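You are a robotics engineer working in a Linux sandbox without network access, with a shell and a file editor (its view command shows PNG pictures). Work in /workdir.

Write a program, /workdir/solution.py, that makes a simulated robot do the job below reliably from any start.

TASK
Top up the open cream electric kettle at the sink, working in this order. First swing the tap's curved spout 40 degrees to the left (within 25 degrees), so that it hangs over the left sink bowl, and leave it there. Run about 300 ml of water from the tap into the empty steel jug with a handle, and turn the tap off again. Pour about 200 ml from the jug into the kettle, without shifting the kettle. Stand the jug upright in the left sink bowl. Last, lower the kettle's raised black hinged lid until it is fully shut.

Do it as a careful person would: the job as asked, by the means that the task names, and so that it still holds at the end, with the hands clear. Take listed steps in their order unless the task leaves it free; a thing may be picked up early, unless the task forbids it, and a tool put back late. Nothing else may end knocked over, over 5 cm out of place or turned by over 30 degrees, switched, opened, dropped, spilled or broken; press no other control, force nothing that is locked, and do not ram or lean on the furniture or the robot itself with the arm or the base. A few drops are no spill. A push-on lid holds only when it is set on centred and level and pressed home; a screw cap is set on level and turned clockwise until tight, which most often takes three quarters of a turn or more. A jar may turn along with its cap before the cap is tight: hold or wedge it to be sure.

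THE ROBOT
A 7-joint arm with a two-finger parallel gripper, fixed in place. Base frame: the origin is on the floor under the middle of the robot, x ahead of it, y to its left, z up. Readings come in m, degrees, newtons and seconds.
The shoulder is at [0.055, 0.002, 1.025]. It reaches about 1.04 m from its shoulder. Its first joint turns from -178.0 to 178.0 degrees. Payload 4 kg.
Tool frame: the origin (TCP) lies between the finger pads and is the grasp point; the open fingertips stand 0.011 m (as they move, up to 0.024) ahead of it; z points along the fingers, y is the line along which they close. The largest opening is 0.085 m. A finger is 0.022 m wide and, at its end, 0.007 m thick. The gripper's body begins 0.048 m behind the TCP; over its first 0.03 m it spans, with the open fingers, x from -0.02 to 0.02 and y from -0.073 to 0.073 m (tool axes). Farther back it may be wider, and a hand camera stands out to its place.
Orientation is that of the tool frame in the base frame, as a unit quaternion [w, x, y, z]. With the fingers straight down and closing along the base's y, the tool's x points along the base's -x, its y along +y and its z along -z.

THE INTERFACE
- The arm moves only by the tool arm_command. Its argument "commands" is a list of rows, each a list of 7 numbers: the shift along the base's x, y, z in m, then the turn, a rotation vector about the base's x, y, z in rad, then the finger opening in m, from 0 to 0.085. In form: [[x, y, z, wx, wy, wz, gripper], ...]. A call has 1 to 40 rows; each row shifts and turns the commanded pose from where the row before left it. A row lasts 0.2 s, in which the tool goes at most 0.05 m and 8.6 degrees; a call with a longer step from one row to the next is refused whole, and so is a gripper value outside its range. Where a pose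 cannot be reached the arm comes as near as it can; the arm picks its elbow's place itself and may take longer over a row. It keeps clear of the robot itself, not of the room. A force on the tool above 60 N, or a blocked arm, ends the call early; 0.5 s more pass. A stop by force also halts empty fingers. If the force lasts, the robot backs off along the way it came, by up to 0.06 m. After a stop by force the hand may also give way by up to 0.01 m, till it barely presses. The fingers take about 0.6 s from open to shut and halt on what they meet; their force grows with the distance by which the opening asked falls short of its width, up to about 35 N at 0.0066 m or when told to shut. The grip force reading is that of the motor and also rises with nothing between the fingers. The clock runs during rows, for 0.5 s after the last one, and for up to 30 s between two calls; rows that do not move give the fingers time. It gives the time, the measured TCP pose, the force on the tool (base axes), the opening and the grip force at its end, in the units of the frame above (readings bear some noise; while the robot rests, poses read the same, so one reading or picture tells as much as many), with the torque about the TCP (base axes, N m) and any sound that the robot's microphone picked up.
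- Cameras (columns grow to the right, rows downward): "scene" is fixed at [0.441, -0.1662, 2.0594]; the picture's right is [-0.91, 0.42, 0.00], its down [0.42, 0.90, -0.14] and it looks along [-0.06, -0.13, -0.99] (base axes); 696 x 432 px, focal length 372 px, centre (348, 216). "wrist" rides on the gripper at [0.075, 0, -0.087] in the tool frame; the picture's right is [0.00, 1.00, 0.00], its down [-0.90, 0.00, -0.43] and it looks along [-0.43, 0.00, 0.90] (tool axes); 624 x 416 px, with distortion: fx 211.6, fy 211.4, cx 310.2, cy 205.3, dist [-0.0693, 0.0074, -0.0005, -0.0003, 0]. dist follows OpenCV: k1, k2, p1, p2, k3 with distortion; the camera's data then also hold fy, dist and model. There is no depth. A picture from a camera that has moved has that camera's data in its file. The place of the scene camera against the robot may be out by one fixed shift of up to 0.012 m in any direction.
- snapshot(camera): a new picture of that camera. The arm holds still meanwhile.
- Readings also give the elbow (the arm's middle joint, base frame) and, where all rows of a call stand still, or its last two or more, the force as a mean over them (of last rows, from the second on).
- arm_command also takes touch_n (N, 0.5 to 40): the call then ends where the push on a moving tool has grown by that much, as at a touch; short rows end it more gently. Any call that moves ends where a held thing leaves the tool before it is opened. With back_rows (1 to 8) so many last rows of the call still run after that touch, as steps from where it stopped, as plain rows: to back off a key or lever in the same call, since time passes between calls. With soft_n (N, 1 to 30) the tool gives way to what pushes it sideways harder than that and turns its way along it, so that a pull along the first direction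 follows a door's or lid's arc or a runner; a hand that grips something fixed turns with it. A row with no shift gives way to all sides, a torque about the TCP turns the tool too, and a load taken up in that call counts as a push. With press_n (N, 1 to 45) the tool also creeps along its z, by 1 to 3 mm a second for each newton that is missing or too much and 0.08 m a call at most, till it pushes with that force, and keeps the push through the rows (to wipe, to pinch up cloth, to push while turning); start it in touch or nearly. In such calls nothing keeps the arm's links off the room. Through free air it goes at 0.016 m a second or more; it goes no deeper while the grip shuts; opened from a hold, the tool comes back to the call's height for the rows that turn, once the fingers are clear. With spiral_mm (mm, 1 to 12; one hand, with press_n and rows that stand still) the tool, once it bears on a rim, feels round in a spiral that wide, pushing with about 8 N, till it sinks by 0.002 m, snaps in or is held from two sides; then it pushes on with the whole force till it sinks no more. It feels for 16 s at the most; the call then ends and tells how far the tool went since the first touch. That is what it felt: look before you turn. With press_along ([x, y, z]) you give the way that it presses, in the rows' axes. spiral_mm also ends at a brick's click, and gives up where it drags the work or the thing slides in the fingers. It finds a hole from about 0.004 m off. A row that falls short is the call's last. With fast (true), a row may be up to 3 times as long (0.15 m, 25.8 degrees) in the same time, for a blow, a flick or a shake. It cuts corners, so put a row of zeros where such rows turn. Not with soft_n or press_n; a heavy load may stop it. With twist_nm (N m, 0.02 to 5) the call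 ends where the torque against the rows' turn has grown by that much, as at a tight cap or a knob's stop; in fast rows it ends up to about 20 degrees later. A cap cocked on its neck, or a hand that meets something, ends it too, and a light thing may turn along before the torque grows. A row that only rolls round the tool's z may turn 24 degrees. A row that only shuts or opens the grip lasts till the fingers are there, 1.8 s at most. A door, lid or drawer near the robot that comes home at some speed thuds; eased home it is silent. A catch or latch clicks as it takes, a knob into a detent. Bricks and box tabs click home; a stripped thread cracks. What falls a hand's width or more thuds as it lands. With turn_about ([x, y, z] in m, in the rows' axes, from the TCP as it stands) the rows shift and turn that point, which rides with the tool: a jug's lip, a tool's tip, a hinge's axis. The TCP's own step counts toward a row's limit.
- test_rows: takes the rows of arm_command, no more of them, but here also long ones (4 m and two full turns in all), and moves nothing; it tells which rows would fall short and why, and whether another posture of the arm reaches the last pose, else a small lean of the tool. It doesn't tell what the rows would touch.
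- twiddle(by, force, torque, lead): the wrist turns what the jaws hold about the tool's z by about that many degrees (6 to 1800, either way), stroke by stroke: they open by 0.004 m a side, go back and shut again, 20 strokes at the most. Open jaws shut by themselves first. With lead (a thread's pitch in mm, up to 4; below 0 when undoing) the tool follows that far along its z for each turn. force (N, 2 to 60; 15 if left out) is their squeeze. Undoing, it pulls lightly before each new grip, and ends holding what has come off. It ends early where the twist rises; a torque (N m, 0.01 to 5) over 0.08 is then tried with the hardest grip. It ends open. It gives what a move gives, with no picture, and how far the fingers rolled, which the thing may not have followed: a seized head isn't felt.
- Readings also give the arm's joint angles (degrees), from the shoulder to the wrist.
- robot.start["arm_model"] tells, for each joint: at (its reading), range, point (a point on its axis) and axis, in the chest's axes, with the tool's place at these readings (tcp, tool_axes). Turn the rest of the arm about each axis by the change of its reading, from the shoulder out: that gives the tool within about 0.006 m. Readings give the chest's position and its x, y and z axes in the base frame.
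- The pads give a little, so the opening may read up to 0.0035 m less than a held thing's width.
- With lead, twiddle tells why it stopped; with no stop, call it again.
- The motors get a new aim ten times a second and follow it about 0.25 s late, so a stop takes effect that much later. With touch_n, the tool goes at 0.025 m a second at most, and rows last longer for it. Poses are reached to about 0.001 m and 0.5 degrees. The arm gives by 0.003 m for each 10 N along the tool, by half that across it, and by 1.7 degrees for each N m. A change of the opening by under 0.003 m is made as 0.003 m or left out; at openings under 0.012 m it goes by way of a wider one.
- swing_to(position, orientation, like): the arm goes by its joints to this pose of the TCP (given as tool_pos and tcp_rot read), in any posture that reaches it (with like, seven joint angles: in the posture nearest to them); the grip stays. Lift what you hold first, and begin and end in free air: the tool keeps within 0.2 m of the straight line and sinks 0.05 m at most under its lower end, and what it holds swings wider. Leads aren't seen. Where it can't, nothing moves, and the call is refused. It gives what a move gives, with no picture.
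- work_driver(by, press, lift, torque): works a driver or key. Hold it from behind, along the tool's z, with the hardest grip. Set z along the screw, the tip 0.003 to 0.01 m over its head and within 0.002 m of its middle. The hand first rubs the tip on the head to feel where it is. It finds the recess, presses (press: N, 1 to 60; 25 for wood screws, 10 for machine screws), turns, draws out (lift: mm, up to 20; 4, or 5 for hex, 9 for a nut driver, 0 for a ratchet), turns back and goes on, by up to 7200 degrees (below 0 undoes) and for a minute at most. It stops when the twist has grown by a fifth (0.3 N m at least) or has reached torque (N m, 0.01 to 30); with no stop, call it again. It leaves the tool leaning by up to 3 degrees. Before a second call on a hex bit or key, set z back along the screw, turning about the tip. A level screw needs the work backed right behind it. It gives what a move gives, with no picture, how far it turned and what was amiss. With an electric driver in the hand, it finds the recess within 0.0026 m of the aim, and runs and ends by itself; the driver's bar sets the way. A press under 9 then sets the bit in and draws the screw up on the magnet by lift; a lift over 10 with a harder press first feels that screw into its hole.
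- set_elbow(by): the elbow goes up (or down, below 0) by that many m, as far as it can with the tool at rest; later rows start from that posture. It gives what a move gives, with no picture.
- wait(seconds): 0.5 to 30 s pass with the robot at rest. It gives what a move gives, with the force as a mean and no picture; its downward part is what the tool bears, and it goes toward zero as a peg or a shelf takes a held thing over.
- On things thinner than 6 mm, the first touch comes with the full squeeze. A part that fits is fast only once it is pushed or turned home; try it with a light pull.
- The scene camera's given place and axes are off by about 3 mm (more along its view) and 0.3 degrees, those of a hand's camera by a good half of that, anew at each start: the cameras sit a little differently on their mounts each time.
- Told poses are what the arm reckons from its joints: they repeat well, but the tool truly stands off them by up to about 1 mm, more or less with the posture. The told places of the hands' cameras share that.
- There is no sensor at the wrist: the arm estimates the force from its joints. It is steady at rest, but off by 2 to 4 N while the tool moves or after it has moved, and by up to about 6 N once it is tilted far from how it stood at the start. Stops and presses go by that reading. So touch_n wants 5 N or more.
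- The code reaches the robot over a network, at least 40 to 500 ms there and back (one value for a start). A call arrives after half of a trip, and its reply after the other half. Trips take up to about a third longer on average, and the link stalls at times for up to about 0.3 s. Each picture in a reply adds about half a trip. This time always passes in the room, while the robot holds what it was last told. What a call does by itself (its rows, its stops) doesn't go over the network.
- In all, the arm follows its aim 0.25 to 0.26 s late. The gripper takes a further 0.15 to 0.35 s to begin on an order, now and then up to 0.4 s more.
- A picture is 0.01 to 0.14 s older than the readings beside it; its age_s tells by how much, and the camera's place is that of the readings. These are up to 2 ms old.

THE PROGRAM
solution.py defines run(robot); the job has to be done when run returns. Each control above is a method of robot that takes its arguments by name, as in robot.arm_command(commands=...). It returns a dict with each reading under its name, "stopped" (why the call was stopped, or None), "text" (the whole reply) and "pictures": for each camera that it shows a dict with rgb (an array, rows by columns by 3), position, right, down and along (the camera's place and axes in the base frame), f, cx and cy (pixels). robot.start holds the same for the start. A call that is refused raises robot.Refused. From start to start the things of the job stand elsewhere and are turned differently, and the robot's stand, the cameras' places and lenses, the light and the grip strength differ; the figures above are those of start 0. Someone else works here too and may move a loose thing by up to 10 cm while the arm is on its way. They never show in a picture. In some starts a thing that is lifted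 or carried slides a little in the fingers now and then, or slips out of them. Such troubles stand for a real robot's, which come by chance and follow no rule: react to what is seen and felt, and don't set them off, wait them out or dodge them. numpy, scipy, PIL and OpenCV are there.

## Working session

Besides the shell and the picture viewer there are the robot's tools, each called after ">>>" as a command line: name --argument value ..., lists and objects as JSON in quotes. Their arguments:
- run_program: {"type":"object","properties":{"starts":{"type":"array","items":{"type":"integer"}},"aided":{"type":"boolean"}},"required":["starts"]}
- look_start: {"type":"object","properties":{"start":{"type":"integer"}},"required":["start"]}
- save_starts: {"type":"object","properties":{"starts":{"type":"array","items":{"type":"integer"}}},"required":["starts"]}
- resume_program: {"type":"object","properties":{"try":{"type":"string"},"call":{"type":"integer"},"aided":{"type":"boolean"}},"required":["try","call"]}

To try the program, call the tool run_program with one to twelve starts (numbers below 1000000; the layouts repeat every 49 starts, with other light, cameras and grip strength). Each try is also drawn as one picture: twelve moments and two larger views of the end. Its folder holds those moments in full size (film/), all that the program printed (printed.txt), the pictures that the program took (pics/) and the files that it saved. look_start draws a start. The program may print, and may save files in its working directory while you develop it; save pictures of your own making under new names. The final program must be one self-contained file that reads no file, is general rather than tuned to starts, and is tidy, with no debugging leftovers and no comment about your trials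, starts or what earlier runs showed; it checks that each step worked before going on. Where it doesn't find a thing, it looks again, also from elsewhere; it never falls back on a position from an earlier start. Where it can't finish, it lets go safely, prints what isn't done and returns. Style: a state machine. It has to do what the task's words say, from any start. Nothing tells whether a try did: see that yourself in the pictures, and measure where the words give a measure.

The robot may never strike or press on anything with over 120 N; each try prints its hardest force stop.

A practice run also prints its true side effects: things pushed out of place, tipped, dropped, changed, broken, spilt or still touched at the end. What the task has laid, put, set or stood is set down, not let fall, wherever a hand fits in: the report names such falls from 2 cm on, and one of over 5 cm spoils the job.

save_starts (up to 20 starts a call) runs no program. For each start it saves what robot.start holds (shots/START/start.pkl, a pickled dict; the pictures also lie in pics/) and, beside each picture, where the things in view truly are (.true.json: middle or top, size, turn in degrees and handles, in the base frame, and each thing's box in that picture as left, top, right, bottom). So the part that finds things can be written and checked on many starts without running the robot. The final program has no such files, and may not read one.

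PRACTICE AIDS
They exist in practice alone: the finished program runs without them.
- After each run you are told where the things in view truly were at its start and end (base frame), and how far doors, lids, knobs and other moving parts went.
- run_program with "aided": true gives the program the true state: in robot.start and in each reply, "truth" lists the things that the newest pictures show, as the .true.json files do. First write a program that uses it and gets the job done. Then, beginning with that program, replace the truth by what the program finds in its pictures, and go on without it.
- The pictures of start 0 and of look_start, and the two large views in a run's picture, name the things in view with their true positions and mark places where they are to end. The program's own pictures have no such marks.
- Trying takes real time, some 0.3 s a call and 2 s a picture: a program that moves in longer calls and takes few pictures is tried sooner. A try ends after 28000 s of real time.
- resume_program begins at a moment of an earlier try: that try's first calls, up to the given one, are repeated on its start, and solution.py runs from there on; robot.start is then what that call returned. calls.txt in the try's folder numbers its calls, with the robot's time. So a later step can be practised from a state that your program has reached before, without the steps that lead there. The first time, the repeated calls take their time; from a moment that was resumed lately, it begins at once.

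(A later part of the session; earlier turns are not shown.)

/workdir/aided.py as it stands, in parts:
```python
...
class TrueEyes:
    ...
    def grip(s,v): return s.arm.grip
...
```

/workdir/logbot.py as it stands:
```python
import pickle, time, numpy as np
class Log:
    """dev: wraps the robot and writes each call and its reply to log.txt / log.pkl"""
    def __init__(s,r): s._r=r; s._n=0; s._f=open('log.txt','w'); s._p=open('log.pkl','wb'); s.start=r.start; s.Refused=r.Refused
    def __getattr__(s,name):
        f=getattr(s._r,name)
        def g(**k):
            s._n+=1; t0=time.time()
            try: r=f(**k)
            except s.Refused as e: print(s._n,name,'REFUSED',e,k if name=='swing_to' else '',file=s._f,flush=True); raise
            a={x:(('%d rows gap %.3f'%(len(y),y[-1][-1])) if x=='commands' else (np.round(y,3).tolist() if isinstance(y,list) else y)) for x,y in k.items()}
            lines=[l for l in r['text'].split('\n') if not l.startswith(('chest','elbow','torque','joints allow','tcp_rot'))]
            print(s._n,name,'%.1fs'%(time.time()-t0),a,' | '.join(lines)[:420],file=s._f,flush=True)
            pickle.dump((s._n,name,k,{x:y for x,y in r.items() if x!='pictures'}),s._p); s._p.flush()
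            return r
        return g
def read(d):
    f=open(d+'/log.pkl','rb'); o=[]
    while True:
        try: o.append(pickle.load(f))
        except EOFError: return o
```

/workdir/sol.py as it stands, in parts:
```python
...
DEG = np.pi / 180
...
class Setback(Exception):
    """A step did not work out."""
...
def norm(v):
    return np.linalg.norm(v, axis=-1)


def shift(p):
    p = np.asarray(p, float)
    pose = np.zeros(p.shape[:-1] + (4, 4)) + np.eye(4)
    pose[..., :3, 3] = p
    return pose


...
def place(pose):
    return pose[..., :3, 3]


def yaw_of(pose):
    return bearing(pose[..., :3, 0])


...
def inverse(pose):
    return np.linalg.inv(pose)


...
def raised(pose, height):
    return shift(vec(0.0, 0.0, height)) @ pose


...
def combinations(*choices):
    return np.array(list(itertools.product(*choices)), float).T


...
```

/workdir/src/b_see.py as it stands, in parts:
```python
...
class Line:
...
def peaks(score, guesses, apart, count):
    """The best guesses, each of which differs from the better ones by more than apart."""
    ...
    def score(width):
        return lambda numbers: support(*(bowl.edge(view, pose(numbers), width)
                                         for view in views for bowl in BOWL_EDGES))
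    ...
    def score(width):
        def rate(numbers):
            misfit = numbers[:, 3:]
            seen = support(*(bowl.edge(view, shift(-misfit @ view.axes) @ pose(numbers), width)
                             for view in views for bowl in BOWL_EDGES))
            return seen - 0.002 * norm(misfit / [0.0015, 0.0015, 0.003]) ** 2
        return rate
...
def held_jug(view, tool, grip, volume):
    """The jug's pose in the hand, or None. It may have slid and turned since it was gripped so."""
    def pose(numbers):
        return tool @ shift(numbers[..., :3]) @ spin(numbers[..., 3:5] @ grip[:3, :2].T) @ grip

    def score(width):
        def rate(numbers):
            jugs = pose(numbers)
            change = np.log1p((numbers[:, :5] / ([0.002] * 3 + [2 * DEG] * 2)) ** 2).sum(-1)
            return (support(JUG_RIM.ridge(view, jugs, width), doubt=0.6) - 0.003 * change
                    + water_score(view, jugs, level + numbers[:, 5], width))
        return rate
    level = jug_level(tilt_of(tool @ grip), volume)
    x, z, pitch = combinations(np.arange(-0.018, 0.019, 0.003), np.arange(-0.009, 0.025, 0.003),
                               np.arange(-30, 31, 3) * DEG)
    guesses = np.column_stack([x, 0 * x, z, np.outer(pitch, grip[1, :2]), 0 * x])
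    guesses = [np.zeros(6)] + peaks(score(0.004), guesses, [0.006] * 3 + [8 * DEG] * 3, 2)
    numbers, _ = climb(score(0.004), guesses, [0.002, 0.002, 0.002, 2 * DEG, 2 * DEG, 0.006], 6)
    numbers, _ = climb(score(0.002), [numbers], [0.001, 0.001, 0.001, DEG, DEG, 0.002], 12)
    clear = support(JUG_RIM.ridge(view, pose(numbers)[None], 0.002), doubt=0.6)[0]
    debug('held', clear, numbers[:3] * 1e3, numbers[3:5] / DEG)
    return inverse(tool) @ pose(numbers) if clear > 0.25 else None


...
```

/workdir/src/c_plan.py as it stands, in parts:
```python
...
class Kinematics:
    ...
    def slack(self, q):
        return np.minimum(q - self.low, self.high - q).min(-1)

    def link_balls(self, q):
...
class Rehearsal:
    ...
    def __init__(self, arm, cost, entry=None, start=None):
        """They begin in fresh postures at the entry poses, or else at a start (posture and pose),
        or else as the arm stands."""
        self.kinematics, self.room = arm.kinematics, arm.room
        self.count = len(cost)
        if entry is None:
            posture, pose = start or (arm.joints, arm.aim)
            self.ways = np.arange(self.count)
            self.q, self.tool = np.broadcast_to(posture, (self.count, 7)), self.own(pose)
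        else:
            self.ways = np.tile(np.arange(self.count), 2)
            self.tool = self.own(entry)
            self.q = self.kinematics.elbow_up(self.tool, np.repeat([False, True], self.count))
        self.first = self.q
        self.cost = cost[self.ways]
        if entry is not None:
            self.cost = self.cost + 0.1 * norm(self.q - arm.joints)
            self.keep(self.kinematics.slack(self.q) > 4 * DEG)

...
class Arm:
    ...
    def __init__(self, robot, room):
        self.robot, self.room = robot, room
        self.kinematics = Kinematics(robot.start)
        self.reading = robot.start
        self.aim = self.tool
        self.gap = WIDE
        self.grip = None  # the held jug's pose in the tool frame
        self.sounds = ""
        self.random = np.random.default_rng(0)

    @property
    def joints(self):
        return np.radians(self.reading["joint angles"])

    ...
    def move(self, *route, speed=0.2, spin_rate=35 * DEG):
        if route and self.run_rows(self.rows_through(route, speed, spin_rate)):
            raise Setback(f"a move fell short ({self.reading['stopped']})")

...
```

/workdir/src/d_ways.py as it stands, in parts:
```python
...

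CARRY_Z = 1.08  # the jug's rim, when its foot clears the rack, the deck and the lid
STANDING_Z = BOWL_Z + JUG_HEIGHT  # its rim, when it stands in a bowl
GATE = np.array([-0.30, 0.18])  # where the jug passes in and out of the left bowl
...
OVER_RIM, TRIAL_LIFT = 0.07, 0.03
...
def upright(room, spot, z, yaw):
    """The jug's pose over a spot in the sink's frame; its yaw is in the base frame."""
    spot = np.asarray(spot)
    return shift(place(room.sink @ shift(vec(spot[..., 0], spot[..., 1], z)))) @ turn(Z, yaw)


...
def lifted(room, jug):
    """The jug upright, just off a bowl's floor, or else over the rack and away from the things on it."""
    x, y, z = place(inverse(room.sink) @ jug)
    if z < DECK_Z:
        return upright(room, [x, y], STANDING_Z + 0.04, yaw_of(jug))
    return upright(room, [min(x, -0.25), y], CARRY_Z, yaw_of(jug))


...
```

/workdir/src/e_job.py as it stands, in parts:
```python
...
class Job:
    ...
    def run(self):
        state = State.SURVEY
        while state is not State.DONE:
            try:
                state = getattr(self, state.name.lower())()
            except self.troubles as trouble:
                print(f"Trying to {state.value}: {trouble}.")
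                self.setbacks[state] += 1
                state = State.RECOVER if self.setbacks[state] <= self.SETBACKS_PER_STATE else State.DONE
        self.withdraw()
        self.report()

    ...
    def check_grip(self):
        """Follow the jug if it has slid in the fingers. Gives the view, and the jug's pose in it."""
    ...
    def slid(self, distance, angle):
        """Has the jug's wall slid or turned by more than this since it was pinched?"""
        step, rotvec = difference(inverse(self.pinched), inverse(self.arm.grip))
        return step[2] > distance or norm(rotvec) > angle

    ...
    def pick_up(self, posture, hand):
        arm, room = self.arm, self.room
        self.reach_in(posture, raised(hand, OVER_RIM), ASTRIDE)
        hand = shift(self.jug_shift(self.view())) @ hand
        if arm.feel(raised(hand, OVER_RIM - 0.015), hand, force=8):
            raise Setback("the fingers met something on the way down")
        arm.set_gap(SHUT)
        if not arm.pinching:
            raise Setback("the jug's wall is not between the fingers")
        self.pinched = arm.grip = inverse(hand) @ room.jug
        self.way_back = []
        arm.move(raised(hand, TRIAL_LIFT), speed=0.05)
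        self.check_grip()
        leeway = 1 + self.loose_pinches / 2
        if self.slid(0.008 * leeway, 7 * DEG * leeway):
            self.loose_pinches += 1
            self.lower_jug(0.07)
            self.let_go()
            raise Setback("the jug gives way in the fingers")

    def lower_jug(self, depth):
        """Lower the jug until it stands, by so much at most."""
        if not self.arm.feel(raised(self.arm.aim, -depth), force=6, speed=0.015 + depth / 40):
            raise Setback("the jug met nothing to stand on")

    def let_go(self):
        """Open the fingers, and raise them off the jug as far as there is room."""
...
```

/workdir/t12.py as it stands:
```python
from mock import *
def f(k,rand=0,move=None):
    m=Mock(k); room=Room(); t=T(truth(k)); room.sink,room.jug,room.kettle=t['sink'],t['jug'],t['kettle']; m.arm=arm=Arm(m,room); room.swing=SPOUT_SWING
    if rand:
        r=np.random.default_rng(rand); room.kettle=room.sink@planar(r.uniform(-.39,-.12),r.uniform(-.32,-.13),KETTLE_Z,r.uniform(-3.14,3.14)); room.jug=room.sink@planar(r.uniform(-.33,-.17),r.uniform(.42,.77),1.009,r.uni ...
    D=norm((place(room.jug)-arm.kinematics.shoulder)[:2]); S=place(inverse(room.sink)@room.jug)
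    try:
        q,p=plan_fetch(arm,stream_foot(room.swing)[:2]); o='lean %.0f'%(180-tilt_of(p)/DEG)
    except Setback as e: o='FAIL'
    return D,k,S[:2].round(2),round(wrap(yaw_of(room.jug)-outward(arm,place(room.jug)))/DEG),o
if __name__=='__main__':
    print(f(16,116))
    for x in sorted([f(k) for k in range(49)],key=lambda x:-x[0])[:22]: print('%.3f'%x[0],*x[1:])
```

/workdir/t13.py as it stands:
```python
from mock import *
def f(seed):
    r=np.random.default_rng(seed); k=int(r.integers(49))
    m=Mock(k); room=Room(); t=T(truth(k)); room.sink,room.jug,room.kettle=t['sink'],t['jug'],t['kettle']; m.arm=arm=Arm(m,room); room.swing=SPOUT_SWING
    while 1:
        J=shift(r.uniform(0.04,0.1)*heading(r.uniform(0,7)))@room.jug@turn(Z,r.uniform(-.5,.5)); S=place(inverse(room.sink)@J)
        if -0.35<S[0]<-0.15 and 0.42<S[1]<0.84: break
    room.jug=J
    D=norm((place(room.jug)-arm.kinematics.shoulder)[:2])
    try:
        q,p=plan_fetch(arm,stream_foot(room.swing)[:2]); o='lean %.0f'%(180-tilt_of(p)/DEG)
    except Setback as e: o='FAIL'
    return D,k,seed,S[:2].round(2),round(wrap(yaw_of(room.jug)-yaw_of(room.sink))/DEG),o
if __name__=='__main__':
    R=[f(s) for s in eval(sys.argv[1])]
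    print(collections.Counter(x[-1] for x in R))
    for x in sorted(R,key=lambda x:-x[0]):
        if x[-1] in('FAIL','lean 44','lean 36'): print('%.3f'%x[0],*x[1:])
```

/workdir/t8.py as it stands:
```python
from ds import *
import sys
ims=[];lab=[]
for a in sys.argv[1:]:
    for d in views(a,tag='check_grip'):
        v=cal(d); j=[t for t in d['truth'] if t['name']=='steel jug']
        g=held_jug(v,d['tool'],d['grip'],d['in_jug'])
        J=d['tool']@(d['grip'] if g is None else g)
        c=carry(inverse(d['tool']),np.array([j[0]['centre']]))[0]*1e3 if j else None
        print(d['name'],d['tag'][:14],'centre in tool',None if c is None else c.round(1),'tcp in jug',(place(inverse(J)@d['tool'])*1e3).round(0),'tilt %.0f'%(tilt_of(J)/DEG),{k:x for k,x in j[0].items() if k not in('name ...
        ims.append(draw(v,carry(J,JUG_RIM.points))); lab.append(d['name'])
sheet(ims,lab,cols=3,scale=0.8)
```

```bash
cd /workdir && head -30 runs/024_start207/dbg.txt | cut -c1-200; sed -n 16,26p runs/024_start207/log.txt | cut -c1-400; echo; grep -B8 -A12 '!!' runs/024_start214/dbg.txt | cut -c1-200; echo;  grep -B12 -A25 '!!' runs/024_start209/dbg.txt | cut -c1-200; cat ds.py
```

```text
== survey call 0 t=0 in_jug 0 poured 0 flow 38.0 swing 0.0
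view 1 call 1 t=0 w=0.0853 survey scene 
    jug 0.864
view 2 call 4 t=8 w=0.0853 survey.look_at wrist  sink [ 2. -2.  0.  1.] jug [ -3.  -1.  -6. -35.]
view 3 call 7 t=17 w=0.0853 survey.look_at wrist  sink [ 2. -2.  0.  1.] jug [ -3.  -1.  -6. -35.]
    kettle 1.144 -1.023
== swing_spout call 7 t=17 in_jug 0 poured 0 flow 38.0 swing 0.0
== find_jug call 15 t=39 in_jug 0 poured 0 flow 38.0 swing 39.7
view 4 call 18 t=45 w=0.0847 find_jug.look_at wrist  sink [-2. -0.  0. -0.] jug [ -3.  -1.  -6. -35.] kettle [2. 2. 0. 1.]
    jug 0.701
    handle 0.784 0.193
== fetch_jug call 18 t=45 in_jug 0 poured 0 flow 38.0 swing 39.7
!! NoWay('found no clear way to the open')
== recover call 21 t=52 in_jug 0 poured 0 flow 38.0 swing 39.7
== find_jug call 21 t=52 in_jug 0 poured 0 flow 38.0 swing 39.7
view 5 call 24 t=55 w=0.0853 find_jug.look_at wrist  sink [-2. -0.  0. -0.] jug [-1.  1. -1. -0.] kettle [2. 2. 0. 1.]
    jug 0.695
    handle 0.788 0.252
== fetch_jug call 24 t=55 in_jug 0 poured 0 flow 38.0 swing 39.7
!! NoWay('found no clear way to the open')
== recover call 27 t=61 in_jug 0 poured 0 flow 38.0 swing 39.7
== find_jug call 27 t=61 in_jug 0 poured 0 flow 38.0 swing 39.7
view 6 call 30 t=64 w=0.0853 find_jug.look_at wrist  sink [-2. -0.  0. -0.] jug [-1.  1. -1. -0.] kettle [2. 2. 0. 1.]
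    jug 0.697
    handle 0.788 0.297
== fetch_jug call 30 t=64 in_jug 0 poured 0 flow 38.0 swing 39.7
!! NoWay('found no clear way to the open')
== recover call 33 t=70 in_jug 0 poured 0 flow 38.0 swing 39.7
== find_jug call 33 t=70 in_jug 0 poured 0 flow 38.0 swing 39.7
view 7 call 36 t=73 w=0.0853 find_jug.look_at wrist  sink [-2. -0.  0. -0.] jug [-0.  1. -1. -0.] kettle [2. 2. 0. 1.]
16 arm_command 1.8s {'commands': '3 rows gap 0.085'} time: 40.9 | tool_pos: [0.5228, -0.4488, 1.2549] | force: [-0.1, -0.2, 1.5] | mean force: [-0.16, -0.35, 1.58] | finger_gap: 0.0847 | gripper_force: 0.0 | joint angles: [7.7, 32.7, 57.7, 63.3, 21.7, 60.0, -60.1]
17 swing_to 5.3s {'position': [0.763, -0.129, 1.11], 'orientation': [0.02, 0.971, -0.09, 0.22], 'like': [-10.516, 39.826, -0.042, 42.622, 0.048, 72.057, -0.039]} time: 44.7 | tool_pos: [0.7627, -0.1292, 1.1103] | force: [-1.0, -1.1, 0.2] | finger_gap: 0.0847 | gripper_force: 0.1 | joint angles: [-10.2, 39.7, 0.6, 42.9, -0.2, 71.8, 0.1]
18 snapshot 2.1s {'camera': 'wrist'} taken
19 arm_command 7.0s {'commands': '3 rows gap 0.040'} time: 51.5 | tool_pos: [0.7627, -0.1292, 1.1103] | force: [-0.9, -1.0, 0.2] | mean force: [-1.05, -1.05, 0.21] | finger_gap: 0.0394 | gripper_force: 0.0 | joint angles: [-10.2, 39.7, 0.6, 42.9, -0.2, 71.8, 0.1]
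20 swing_to REFUSED it found no way there; nothing moved {'position': [0.8101748548066411, -0.08572505177495138, 1.0571786676639736], 'orientation': [-0.018656434090457665, 0.9806392210784173, 0.11779208899706257, 0.15531799419079437], 'like': [-9.436578745353808, 61.07469671710674, 0.06388134280949181, 6.497790124930959, -7.006969931741289, 95.4338993589957, 21.474742875981033]}
21 swing_to REFUSED it found no way there; nothing moved {'position': [0.8101748548066411, -0.08572505177495138, 1.0571786676639736], 'orientation': [-0.018656434090457665, 0.9806392210784173, 0.11779208899706257, 0.15531799419079437], 'like': [-9.436578745353808, 61.07469671710674, 0.06388134280949181, 6.497790124930959, -7.006969931741289, 95.4338993589957, 21.474742875981033]}
22 arm_command 2.7s {'commands': '3 rows gap 0.085'} time: 54.0 | tool_pos: [0.7627, -0.1292, 1.1102] | force: [-1.0, -1.0, 0.2] | mean force: [-1.04, -1.03, 0.22] | finger_gap: 0.0853 | gripper_force: 0.0 | joint angles: [-10.2, 39.7, 0.6, 42.9, -0.2, 71.8, 0.1]
23 swing_to 1.6s {'position': [0.763, -0.126, 1.115], 'orientation': [0.02, 0.971, -0.088, 0.22], 'like': [-10.285, 39.912, -0.042, 41.496, 0.049, 73.097, -0.041]} time: 54.9 | tool_pos: [0.7625, -0.1268, 1.1155] | force: [0.1, -0.9, 0.0] | finger_gap: 0.0853 | gripper_force: 0.0 | joint angles: [-10.0, 39.7, 0.7, 41.9, -0.2, 72.8, -0.2]
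24 snapshot 1.5s {'camera': 'wrist'} taken
25 arm_command 7.2s {'commands': '3 rows gap 0.040'} time: 60.6 | tool_pos: [0.7626, -0.126, 1.115] | force: [-0.2, -1.3, 0.3] | mean force: [-0.13, -1.26, 0.23] | finger_gap: 0.0405 | gripper_force: 0.0 | joint angles: [-10.0, 39.7, 0.5, 42.0, -0.2, 72.7, 0.3]
26 swing_to REFUSED it found no way there; nothing moved {'position': [0.8103008650063425, -0.08567562044378327, 1.0571189637597544], 'orientation': [-0.018663718082217187, 0.9806336958556603, 0.11783807831106712, 0.1553171190814803], 'like': [-9.430779044540257, 61.052053058409456, 0.06450692086523549, 6.570295413724818, -7.005194791097697, 95.38516231349915, 21.48190373233913]}

== swing_spout call 7 t=20 in_jug 0 poured 0 flow 38.0 swing 0.0
== find_jug call 15 t=43 in_jug 0 poured 0 flow 38.0 swing 39.6
view 4 call 18 t=48 w=0.0853 find_jug.look_at wrist  sink [-1.  1.  0.  0.] jug [  5.  -3.  -9. 148.] kettle [-1. -3. -0.  0.]
    jug 0.752
    handle 0.766 0.269
== fetch_jug call 18 t=48 in_jug 0 poured 0 flow 38.0 swing 39.6
view 5 call 21 t=55 w=0.0403 fetch_jug.pick_up wrist  sink [-1.  1.  0.  0.] jug [-82.  -4.  -1.  -1.] kettle [-1. -3. -0.  0.]
    jug 0.254
!! Setback('the jug is not where it was')
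== recover call 21 t=55 in_jug 0 poured 0 flow 38.0 swing 39.6
== find_jug call 22 t=56 in_jug 0 poured 0 flow 38.0 swing 39.6
view 6 call 25 t=61 w=0.0853 find_jug.look_at wrist  sink [-1.  1.  0.  0.] jug [-82.  -4.  -1.  -1.] kettle [-1. -3. -0.  0.]
    jug 0.708
view 7 call 27 t=63 w=0.0853 find_jug.look_at wrist  sink [-1.  1.  0.  0.] jug [ -0.   0.  -2. 149.] kettle [-1. -3. -0.  0.]
    jug 0.754
    handle 0.8 0.242
== fetch_jug call 27 t=63 in_jug 0 poured 0 flow 38.0 swing 39.6
view 8 call 30 t=71 w=0.0396 fetch_jug.pick_up wrist  sink [-1.  1.  0.  0.] jug [-1.  0. -1. -1.] kettle [-1. -3. -0.  0.]
    jug 0.689
view 9 call 34 t=79 w=0.0065 fetch_jug.pick_up.check_grip wrist  sink [-1.  1.  0.  0.] jug [ 1.  1. -1. -1.] kettle [-1. -3. -0.  0.]
    held 0.494 [ 0.313 -1.735 -2.133] [-0.218  1.179]

    water 0.423
    reading 287.125 expected 298.852
== take_jug call 67 t=181 in_jug 291 poured 0 flow 32.3 swing 40.0
view 13 call 70 t=188 w=0.0850 take_jug.find_kettle.look_at wrist  sink [ 0.  1.  0. -0.] jug [-1.  1.  1.  5.] kettle [ 2. -0.  0.  1.]
    kettle 1.584 2.132
view 14 call 75 t=205 w=0.0406 take_jug.pick_up wrist  sink [ 0.  1.  0. -0.] jug [-1.  1.  1.  5.] kettle [ 3. -1.  0.  0.]
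    jug 0.516
view 15 call 79 t=213 w=0.0051 take_jug.pick_up.check_grip wrist  sink [ 0.  1.  0. -0.] jug [-2. -1.  2.  3.] kettle [ 3. -1.  0.  0.]
    held 0.522 [ 0.11  -0.319  1.961] [ 1.422 -0.681]
== carry_jug call 79 t=213 in_jug 291 poured 0 flow 32.3 swing 40.0
view 16 call 81 t=220 w=0.0043 carry_jug.check_firm_grip.check_grip wrist  sink [ 0.  1.  0. -0.] jug [ 2. -7. 43.  6.] kettle [ 3. -1.  0.  0.]
    held 0.191 [-8.624 -0.015 22.03 ] [ 3.22  23.319]
!! Setback('the jug does not show in the fingers')
== recover call 81 t=220 in_jug 291 poured 0 flow 32.3 swing 40.0
== place_jug call 81 t=220 in_jug 291 poured 0 flow 32.3 swing 40.0
view 17 call 83 t=225 w=0.0035 place_jug.check_grip wrist  sink [ 0.  1.  0. -0.] jug [-0. -1. 40.  8.] kettle [ 3. -1.  0.  0.]
    held 0.478 [-10.829  -1.331  36.954] [1.305 1.419]
view 18 call 87 t=232 w=0.0402 place_jug wrist  sink [ 0.  1.  0. -0.] jug [-3.  0.  1.  8.] kettle [ 3. -1.  0.  0.]
    jug 0.448
== take_jug call 87 t=232 in_jug 291 poured 0 flow 32.3 swing 40.0
view 19 call 91 t=242 w=0.0850 take_jug.find_kettle.look_at wrist  sink [ 0.  1.  0. -0.] jug [-3.  0.  1.  8.] kettle [ 3. -1.  0.  0.]
    kettle 1.602 2.465
view 20 call 97 t=263 w=0.0402 take_jug.pick_up wrist  sink [ 0.  1.  0. -0.] jug [-3.  0.  1.  8.] kettle [ 3. -1.  0.  1.]
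    jug 0.578
view 21 call 101 t=271 w=0.0055 take_jug.pick_up.check_grip wrist  sink [ 0.  1.  0. -0.] jug [-2.  5.  4. 10.] kettle [ 3. -1.  0.  1.]
    held 0.468 [ 0.813 -0.939  2.447] [-2.914  0.096]
== carry_jug call 101 t=271 in_jug 291 poured 0 flow 32.3 swing 40.0
view 22 call 103 t=277 w=0.0055 carry_jug.check_firm_grip.check_grip wrist  sink [ 0.  1.  0. -0.] jug [-2.  4.  4. 10.] kettle [ 3. -1.  0.  1.]
    held 0.365 [ 1.375 -1.098  1.497] [-3.504  0.839]
    lookout hidden 0.0 0.062
view 23 call 105 t=285 w=0.0055 carry_jug.check_firm_grip.check_grip wrist  sink [ 0.  1.  0. -0.] jug [-1.  4.  4. 11.] kettle [ 3. -1.  0.  1.]
    held 0.426 [ 0.506 -0.202  2.605] [-2.828  0.388]
    kettle 1.481 1.178
view 24 call 107 t=294 w=0.0055 carry_jug.check_firm_grip.check_grip wrist  sink [ 0.  1.  0. -0.] jug [-1. 30. -5.  9.] kettle [ 3. -1.  0.  1.]
    held 0.475 [ 0.34  -2.982  3.912] [-1.88   0.264]
    kettle 0.571 -0.777
== pour call 107 t=294 in_jug 291 poured 0 flow 32.3 swing 40.0
view 25 call 109 t=298 w=0.0055 pour.check_firm_grip.check_grip wrist  sink [ 0.  1.  0. -0.] jug [-0. 36. -9.  9.] kettle [ 3. -1.  0.  1.]
import glob,pickle,sys,numpy as np,cv2
sys.path.insert(0,'/workdir')
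import sol
from sol import *
from mock import T
np.set_printoptions(precision=4,suppress=True,linewidth=200)
def views(pat,tag=None,cam=None):
    for f in sorted(glob.glob('/workdir/runs/'+pat+'/view_*.pkl')):
        d=pickle.load(open(f,'rb')); d['name']=f.split('runs/')[1].replace('_start','_').replace('/view_',':')[:-4]
        if (tag is None or any(d['tag'].endswith(t) for t in tag.split('|'))) and (cam is None or d['cam']==cam):
            d['v']=View(d['pic']).blank_out(d['balls']); d['v'].rgb=d['pic']['rgb']; d['T']=T(list(d['known'].values())); yield d
def sheet(ims,labels=None,cols=4,scale=1,out='/workdir/v/m.png',gamma=1):
    o=[]
    for k,im in enumerate(ims):
        if im.ndim==2: im=np.dstack([im]*3)
        im=np.ascontiguousarray((255*(np.clip(im,0,255)/255.)**gamma).astype(np.uint8)[:,:,::-1])
        if scale!=1: im=cv2.resize(im,None,fx=scale,fy=scale,interpolation=cv2.INTER_AREA if scale<1 else cv2.INTER_CUBIC)
        if labels: cv2.putText(im,labels[k],(3,13),0,0.45,(0,255,255),1)
        o.append(im)
    h=max(i.shape[0] for i in o); w=max(i.shape[1] for i in o); M=np.zeros((h*((len(o)+cols-1)//cols),w*cols,3),np.uint8)
    for k,i in enumerate(o): M[k//cols*h:k//cols*h+i.shape[0],k%cols*w:k%cols*w+i.shape[1]]=i
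    cv2.imwrite(out,M)
def draw(v,pts,im=None,col=(0,255,0),s=1):
    im=np.ascontiguousarray(v.rgb.copy()) if im is None else im
    for p in v.project(pts.reshape(-1,3)): cv2.circle(im,(int(round(((p[0]+.5)*s-.5)*16)),int(round(((p[1]+.5)*s-.5)*16))),6,col,-1,cv2.LINE_AA,4)
    return im
def crop(v,p,half,size=260,im=None):
    im=v.rgb if im is None else im
    c=v.project(p); s=size/(2*half)
    M=np.array([[s,0,size/2-s*c[0]],[0,s,size/2-s*c[1]]]); return cv2.warpAffine(im,M,(size,size),flags=cv2.INTER_CUBIC)
def scene(k):
    st=pickle.load(open(f'/workdir/shots/{k}/start.pkl','rb'))
    class R: start=st
    arm=sol.Arm(R,sol.Room()); import mock,json
    v=View(st['pictures']['scene']).blank_out(arm.balls()); v.rgb=st['pictures']['scene']['rgb']; return v,arm,T(json.load(open(f'/workdir/shots/{k}/pics/000_scene.true.json'))['things'])
def err(a,b):
    e=inverse(b)@a; return np.append(place(e)*1e3,yaw_of(e)/DEG)
MIS=pickle.load(open('/workdir/v/misfit.pkl','rb'))
def cal(d):
    v=View(d['pic'],d.get('misfit',MIS.get(d['name'][:-3],np.zeros(3)))).blank_out(d['balls']); v.rgb=d['pic']['rgb']; return v
DBG=[]
sol.debug=lambda *a: DBG.append(a)
def dbg():
    s=' '.join(str(np.round(x,2)) if not isinstance(x,str) else x for a in DBG for x in a); DBG.clear(); return s
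```

```bash
cd /workdir && export OMP_NUM_THREADS=1 OPENBLAS_NUM_THREADS=1; sed -n 76,88p runs/024_start209/log.txt | cut -c1-330; python3 - <<'E'
from logbot import read
import glob,numpy as np
o=[]
for d in glob.glob('/workdir/runs/02[34]_*')+glob.glob('/workdir/runs/01[5-9]_*'):
    try: L=read(d)
    except Exception as e: continue
    o+=[(round(k['like'][3],1),r['joint angles'][3],d[-8:],n) for n,name,k,r in L if name=='swing_to']
print(sorted(o)[:12])
E
python3 t8.py 024_start209 | cut -c1-260
```

```text
76 arm_command 11.4s {'commands': '16 rows gap 0.040', 'touch_n': 8} time: 209.5 | tool_pos: [0.5912, -0.4132, 0.7235] | force: [-1.9, -1.2, -5.6] | finger_gap: 0.0406 | gripper_force: 0.2 | joint angles: [-33.1, 60.8, 2.4, 70.4, 10.0, 36.5, -39.9]
77 arm_command 6.1s {'commands': '3 rows gap 0.000'} time: 211.3 | tool_pos: [0.5907, -0.4127, 0.7238] | force: [-2.7, 0.6, -3.9] | mean force: [-2.41, 0.09, -4.48] | finger_gap: 0.0051 | gripper_force: 39.4 | joint angles: [-32.5, 61.0, 3.0, 69.9, 10.2, 37.4, -40.4]
78 arm_command 4.9s {'commands': '6 rows gap 0.000'} time: 213.2 | tool_pos: [0.5918, -0.4128, 0.7535] | force: [-2.1, 0.6, -10.0] | finger_gap: 0.0051 | gripper_force: 39.3 | joint angles: [-33.4, 58.0, 2.0, 70.3, 9.5, 39.3, -39.0]
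79 snapshot 1.6s {'camera': 'wrist'} taken
80 arm_command 60.6s {'commands': '21 rows gap 0.000'} time: 219.5 | tool_pos: [0.4844, -0.2951, 1.0583] | force: [-1.8, -0.5, -10.1] | finger_gap: 0.0043 | gripper_force: 38.8 | joint angles: [-28.1, 19.7, 2.3, 81.9, 8.7, 66.4, -39.0]
81 snapshot 2.5s {'camera': 'wrist'} taken
82 arm_command 17.4s {'commands': '19 rows gap 0.000'} time: 224.9 | tool_pos: [0.5936, -0.4164, 0.7644] | force: [-1.9, 1.3, -3.9] | finger_gap: 0.0035 | gripper_force: 37.3 | joint angles: [-33.2, 58.0, 1.2, 68.0, 12.4, 42.7, -44.6]
83 snapshot 3.7s {'camera': 'wrist'} taken
84 arm_command 7.3s {'commands': '23 rows gap 0.000', 'touch_n': 6} time: 227.2 | tool_pos: [0.5929, -0.4169, 0.7602] | force: [-0.9, 1.7, -4.0] | finger_gap: 0.0035 | gripper_force: 37.3 | joint angles: [-33.3, 58.4, 1.3, 67.8, 12.3, 42.5, -44.5] | stopped in row 5: the force on the tool changed by as much as was asked; the com
85 arm_command 6.4s {'commands': '3 rows gap 0.040'} time: 229.7 | tool_pos: [0.5932, -0.416, 0.7597] | force: [-1.6, 0.2, -1.5] | mean force: [-1.66, 1.25, -1.59] | finger_gap: 0.0402 | gripper_force: 0.1 | joint angles: [-33.7, 58.2, 0.9, 68.4, 12.0, 41.9, -44.2]
86 arm_command 5.3s {'commands': '6 rows gap 0.040'} time: 231.5 | tool_pos: [0.5938, -0.4162, 0.8304] | force: [-1.4, -0.1, -5.5] | finger_gap: 0.0402 | gripper_force: 0.0 | joint angles: [-33.9, 52.7, 0.4, 65.9, 11.0, 49.7, -42.3]
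87 snapshot 1.9s {'camera': 'wrist'} taken
88 arm_command 6.9s {'commands': '3 rows gap 0.085'} time: 234.0 | tool_pos: [0.5938, -0.416, 0.8308] | force: [-1.2, -0.3, -5.1] | mean force: [-1.28, -0.27, -5.27] | finger_gap: 0.085 | gripper_force: 0.2 | joint angles: [-33.9, 52.6, 0.4, 65.9, 11.0, 49.8, -42.3]
[(11.8, 11.2, 'start214', 20), (13.2, 13.1, 'start206', 121), (13.7, 14.8, 'start214', 29), (14.8, 14.2, 'start211', 20), (15.1, 15.3, 'start203', 103), (17.3, 16.7, 'start214', 17), (18.9, 19.7, 'start206', 20), (19.9, 20.7, 'start209', 20), (20.5, 21.2, 'start211', 17), (22.2, 21.7, 'start231', 20), (24.8, 24.4, 'start204', 23), (28.2, 29.1, 'start211', 109)]
024_209:06 fetch_jug.pick centre in tool [11.1 43.8 33.9] tcp in jug [ 17.  48. -23.] tilt 2 {'size': [0.151, 0.114, 0.1], 'yaw': -136.0, 'tilt': 2, 'foot_top_z': [0.936, 1.041]} held 0.47 [ 2.78 -2.36 -1.02] [ 1.43 -0.75]
024_209:07 place_jug.chec centre in tool [13.  45.8 35.5] tcp in jug [ 19.  46. -21.] tilt 6 {'size': [0.151, 0.114, 0.1], 'yaw': 128.0, 'tilt': 6, 'foot_top_z': [0.675, 0.791]} held 0.48 [ 0.05 -3.51 -0.14] [-0.06 -6.58]
024_209:15 take_jug.pick_ centre in tool [12.2 55.8 34.6] tcp in jug [ -7.  52. -19.] tilt 2 {'size': [0.151, 0.114, 0.1], 'yaw': 104.0, 'tilt': 3, 'foot_top_z': [0.669, 0.777]} held 0.52 [ 0.11 -0.32  1.96] [ 1.42 -0.68]
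024_209:16 carry_jug.chec centre in tool [-1.5 49.7 73.3] tcp in jug [ -6.  53. -21.] tilt 0 {'size': [0.151, 0.114, 0.1], 'yaw': 101.0, 'tilt': 11, 'foot_top_z': [0.922, 1.051]} held 0.19 [-8.62 -0.01 22.03] [ 3.22 23.32]
024_209:17 place_jug.chec centre in tool [ 0.2 55.6 70.5] tcp in jug [-6. 52. 18.] tilt 1 {'size': [0.151, 0.114, 0.1], 'yaw': 95.0, 'tilt': 3, 'foot_top_z': [0.642, 0.752]} held 0.48 [-10.83  -1.33  36.95] [1.3  1.42]
024_209:21 take_jug.pick_ centre in tool [  8.9 -62.2  35.9] tcp in jug [-42. -34. -19.] tilt 3 {'size': [0.151, 0.114, 0.1], 'yaw': 93.0, 'tilt': 3, 'foot_top_z': [0.668, 0.775]} held 0.47 [ 0.81 -0.94  2.45] [-2.91  0.1 ]
024_209:22 carry_jug.chec centre in tool [  8.6 -63.   36.5] tcp in jug [-42. -34. -20.] tilt 4 {'size': [0.151, 0.114, 0.1], 'yaw': 93.0, 'tilt': 4, 'foot_top_z': [0.974, 1.081]} held 0.37 [ 1.38 -1.1   1.5 ] [-3.5   0.84]
024_209:23 carry_jug.chec centre in tool [  7.9 -62.   35.8] tcp in jug [-41. -34. -19.] tilt 3 {'size': [0.151, 0.114, 0.1], 'yaw': 149.0, 'tilt': 4, 'foot_top_z': [0.973, 1.08]} held 0.43 [ 0.51 -0.2   2.61] [-2.83  0.39]
024_209:24 carry_jug.chec centre in tool [  7.4 -63.2  35.5] tcp in jug [-44. -35. -17.] tilt 34 {'size': [0.151, 0.114, 0.1], 'yaw': -167.0, 'tilt': 36, 'foot_top_z': [0.967, 1.118]} held 0.47 [ 0.34 -2.98  3.91] [-1.88  0.26]
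024_209:25 pour.check_fir centre in tool [  6.9 -62.9  35.9] tcp in jug [-48. -38. -15.] tilt 41 {'size': [0.151, 0.114, 0.1], 'yaw': -167.0, 'tilt': 43, 'foot_top_z': [0.89, 1.045]} held 0.44 [-0.15 -8.5   6.84] [-0.3   2.93]
024_209:26 pour.agreed.he centre in tool [  8.5 -63.5  34.9] tcp in jug [-42. -34. -21.] tilt 42 {'size': [0.151, 0.114, 0.1], 'yaw': -164.0, 'tilt': 42, 'foot_top_z': [0.903, 1.055]} held 0.49 [ 1.52  7.55 -6.04] [-2.38 -2.7 ]
024_209:27 place_jug.chec centre in tool [  8.7 -63.2  35.4] tcp in jug [-44. -35. -14.] tilt 2 {'size': [0.151, 0.114, 0.1], 'yaw': 174.0, 'tilt': 0, 'foot_top_z': [0.683, 0.785]} held 0.53 [-1.65 -2.51  6.39] [ 1.9  -1.45]
```

View /workdir/v/m.png

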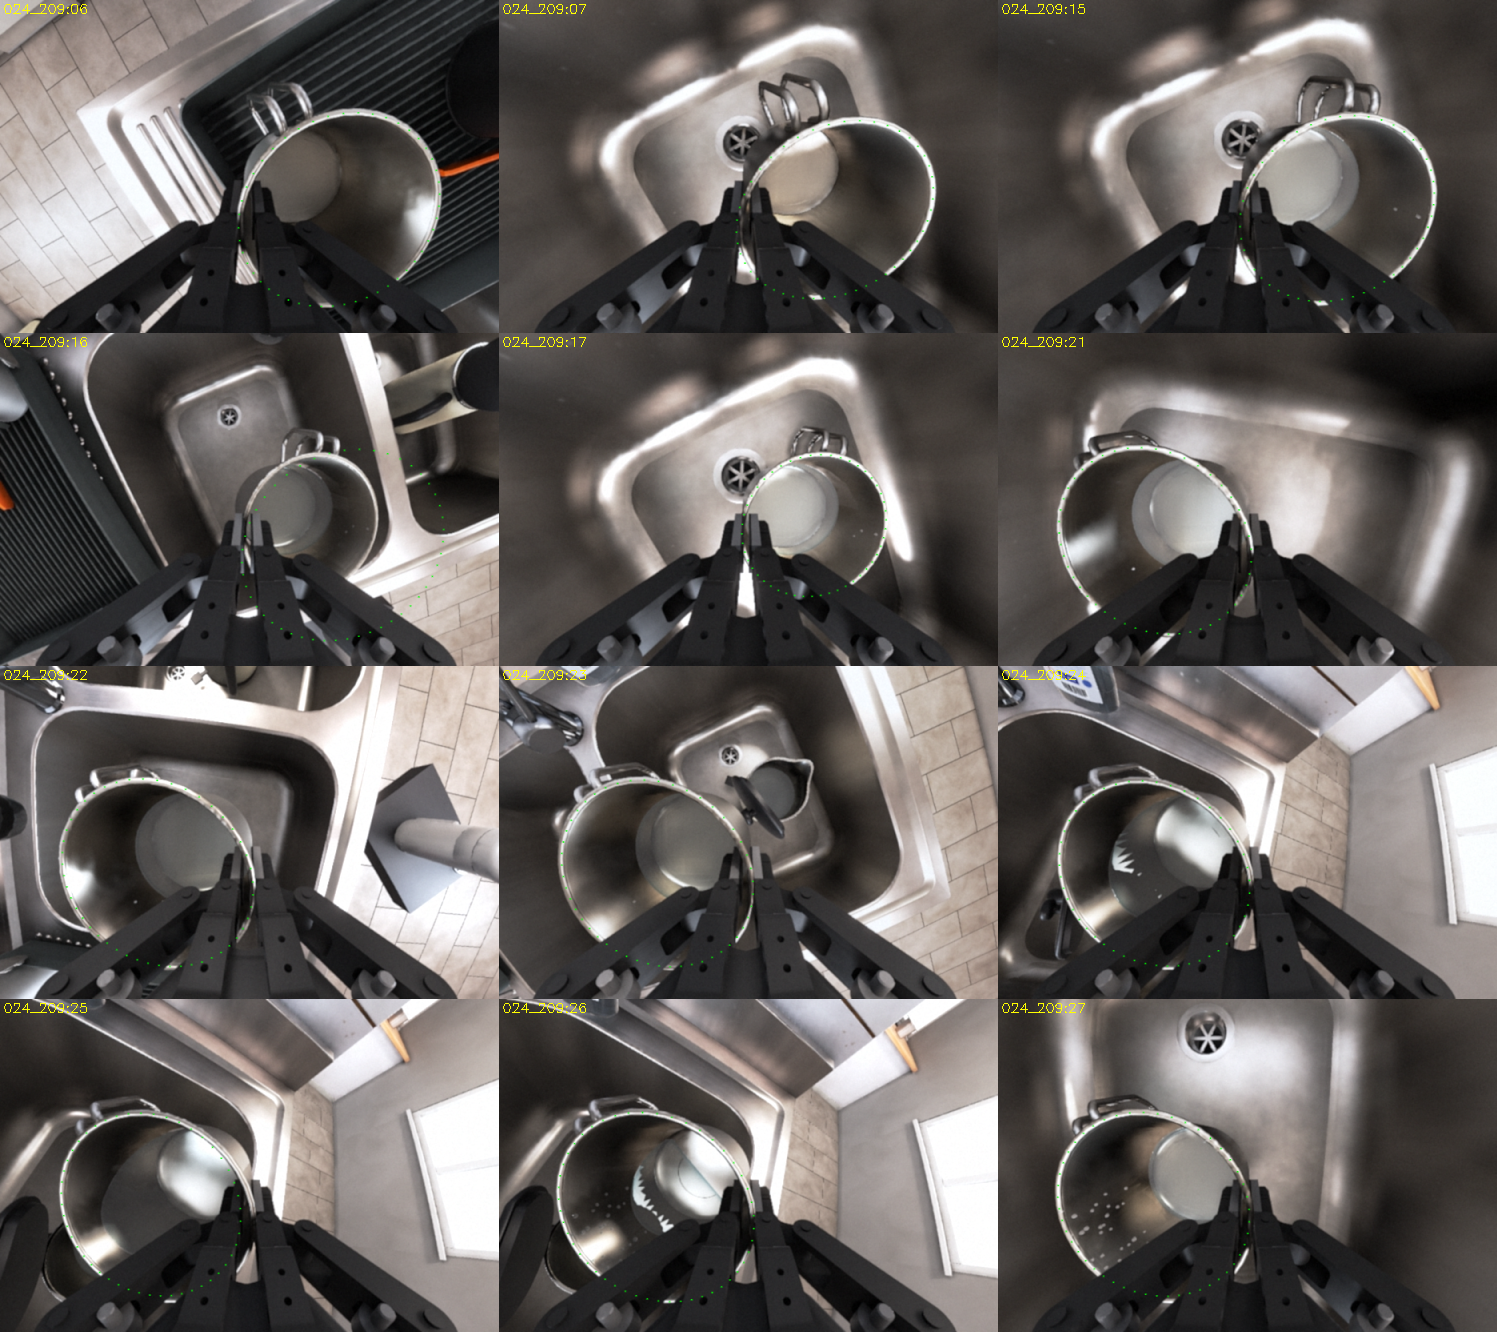

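```bash
cd /workdir && export OMP_NUM_THREADS=1 OPENBLAS_NUM_THREADS=1; python3 - <<'E'
def sub(p,*pairs):
    s=open(p).read()
    for a,b in pairs:
        assert s.count(a)==1,(p,a,s.count(a))
        s=s.replace(a,b)
    open(p,'w').write(s)
sub('src/c_plan.py',
('''        return np.minimum(q - self.low, self.high - q).min(-1)
''','''        """How far the joints are from their limits, and the elbow from being all but straight."""
        return np.minimum(np.minimum(q - self.low, self.high - q).min(-1), np.abs(q[..., 3]) - 8 * DEG)
'''),
('''            self.cost = self.cost + 0.1 * norm(self.q - arm.joints)
''','''            self.cost = (self.cost + 0.1 * norm(self.q - arm.joints)
                         - arm.variety * arm.random.gumbel(size=len(self.ways)))
'''),
('''        self.random = np.random.default_rng(0)

    @property
    def joints''','''        self.random = np.random.default_rng(0)
        self.variety = 0.0  # how readily a way other than the best one is chosen

    @property
    def joints'''))
sub('src/d_ways.py',
('''CARRY_Z = 1.08  # the jug's rim, when its foot clears the rack, the deck and the lid
''','''CARRY_Z = 1.11  # the jug's rim, when its foot clears the rack and the lid even if it slides
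'''),
('''    return upright(room, [min(x, -0.25), y], CARRY_Z, yaw_of(jug))''','''    return upright(room, [min(x, -0.25), min(y, 0.66)], CARRY_Z, yaw_of(jug))'''))
sub('src/b_see.py',
('''    x, z, pitch = combinations(np.arange(-0.018, 0.019, 0.003), np.arange(-0.009, 0.025, 0.003),
                               np.arange(-30, 31, 3) * DEG)
    guesses = np.column_stack([x, 0 * x, z, np.outer(pitch, grip[1, :2]), 0 * x])
    guesses = [np.zeros(6)] + peaks(score(0.004), guesses, [0.006] * 3 + [8 * DEG] * 3, 2)
''','''    x, z, pitch = combinations(np.arange(-0.024, 0.019, 0.003), np.arange(-0.009, 0.046, 0.003),
                               np.arange(-30, 31, 3) * DEG)
    guesses = np.column_stack([x, 0 * x, z, np.outer(pitch, grip[1, :2]), 0 * x])
    guesses = [np.zeros(6)] + peaks(score(0.004), guesses, [0.006] * 3 + [8 * DEG] * 3, 3)
'''))
sub('src/e_job.py',
('''            try:
                state = getattr''','''            self.arm.variety = 0.4 * self.setbacks[state]
            try:
                state = getattr'''),
('''        arm.move(raised(hand, TRIAL_LIFT), speed=0.05)
        self.check_grip()
        leeway = 1 + self.loose_pinches / 2
        if self.slid(0.008 * leeway, 7 * DEG * leeway):
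            self.loose_pinches += 1
            self.lower_jug(0.07)
            self.let_go()
            raise Setback("the jug gives way in the fingers")
''','''        leeway = 1 + self.loose_pinches / 2
        for jug in [raised(room.jug, TRIAL_LIFT)] + [lifted(room, room.jug)] * (not self.jug_in_bowl):
            arm.move(jug @ inverse(self.pinched), speed=0.06)
            self.check_grip()
            if self.slid(0.008 * leeway, 7 * DEG * leeway):
                self.loose_pinches += 1
                arm.move(shift(place(raised(room.jug, 0.015)) - place(arm.jug)) @ arm.aim, speed=0.06)
                self.lower_jug(0.07)
                self.let_go()
                raise Setback("the jug gives way in the fingers")
'''))
E
sh build.sh; python3 t8.py 024_start209 | cut -c1-260 | sed -n 4,5p; python3 t12.py; python3 t13.py "[101,116,82,84,68,112,54,36,4,8,57,13]"
```

```text
024_209:16 carry_jug.chec centre in tool [-1.5 49.7 73.3] tcp in jug [-10.  57.  23.] tilt 8 {'size': [0.151, 0.114, 0.1], 'yaw': 101.0, 'tilt': 11, 'foot_top_z': [0.922, 1.051]} held 0.48 [-11.91   0.15  42.52] [5.11 5.97]
024_209:17 place_jug.chec centre in tool [ 0.2 55.6 70.5] tcp in jug [-6. 52. 18.] tilt 1 {'size': [0.151, 0.114, 0.1], 'yaw': 95.0, 'tilt': 3, 'foot_top_z': [0.642, 0.752]} held 0.48 [-10.82  -1.36  37.13] [1.12 1.48]
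(np.float64(0.7298676751426199), 16, array([-0.18,  0.6 ]), -4, 'lean 15')
0.830 15 [-0.25  0.76] 160 lean 30
0.825 18 [-0.22  0.75] -150 lean 36
0.814 35 [-0.28  0.73] -172 lean 30
0.787 3 [-0.28  0.73] 124 lean 22
0.781 10 [-0.27  0.67] -158 lean 26
0.778 47 [-0.24  0.58] 138 lean 22
0.778 48 [-0.29  0.68] -92 lean 22
0.771 11 [-0.2   0.63] 45 lean 22
0.770 16 [-0.28  0.75] -104 lean 22
0.760 14 [-0.29  0.66] -83 lean 22
0.754 40 [-0.23  0.75] -17 lean 18
0.748 23 [-0.26  0.71] -58 lean 18
0.741 45 [-0.24  0.52] -166 lean 18
0.739 38 [-0.29  0.65] -19 lean 18
0.737 13 [-0.33  0.71] 35 lean 15
0.737 44 [-0.27  0.61] -113 lean 18
0.736 39 [-0.28  0.62] 0 lean 18
0.732 43 [-0.25  0.67] -138 lean 15
0.727 32 [-0.27  0.64] -39 lean 18
0.721 42 [-0.27  0.64] -147 lean 18
0.720 8 [-0.27  0.63] 143 lean 18
0.708 17 [-0.27  0.67] 79 lean 15
Counter({'lean 44': 5, 'lean 36': 3, 'lean 26': 2, 'lean 18': 1, 'lean 15': 1})
0.894 15 54 [-0.23  0.83] -147 lean 44
0.889 18 36 [-0.18  0.79] -109 lean 44
0.878 35 4 [-0.26  0.8 ] -145 lean 44
0.871 15 101 [-0.19  0.76] -146 lean 44
0.865 35 8 [-0.28  0.79] -122 lean 44
0.850 11 116 [-0.17  0.72] 106 lean 36
0.849 3 57 [-0.22  0.76] 164 lean 36
0.833 35 82 [-0.34  0.8 ] -93 lean 36
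```

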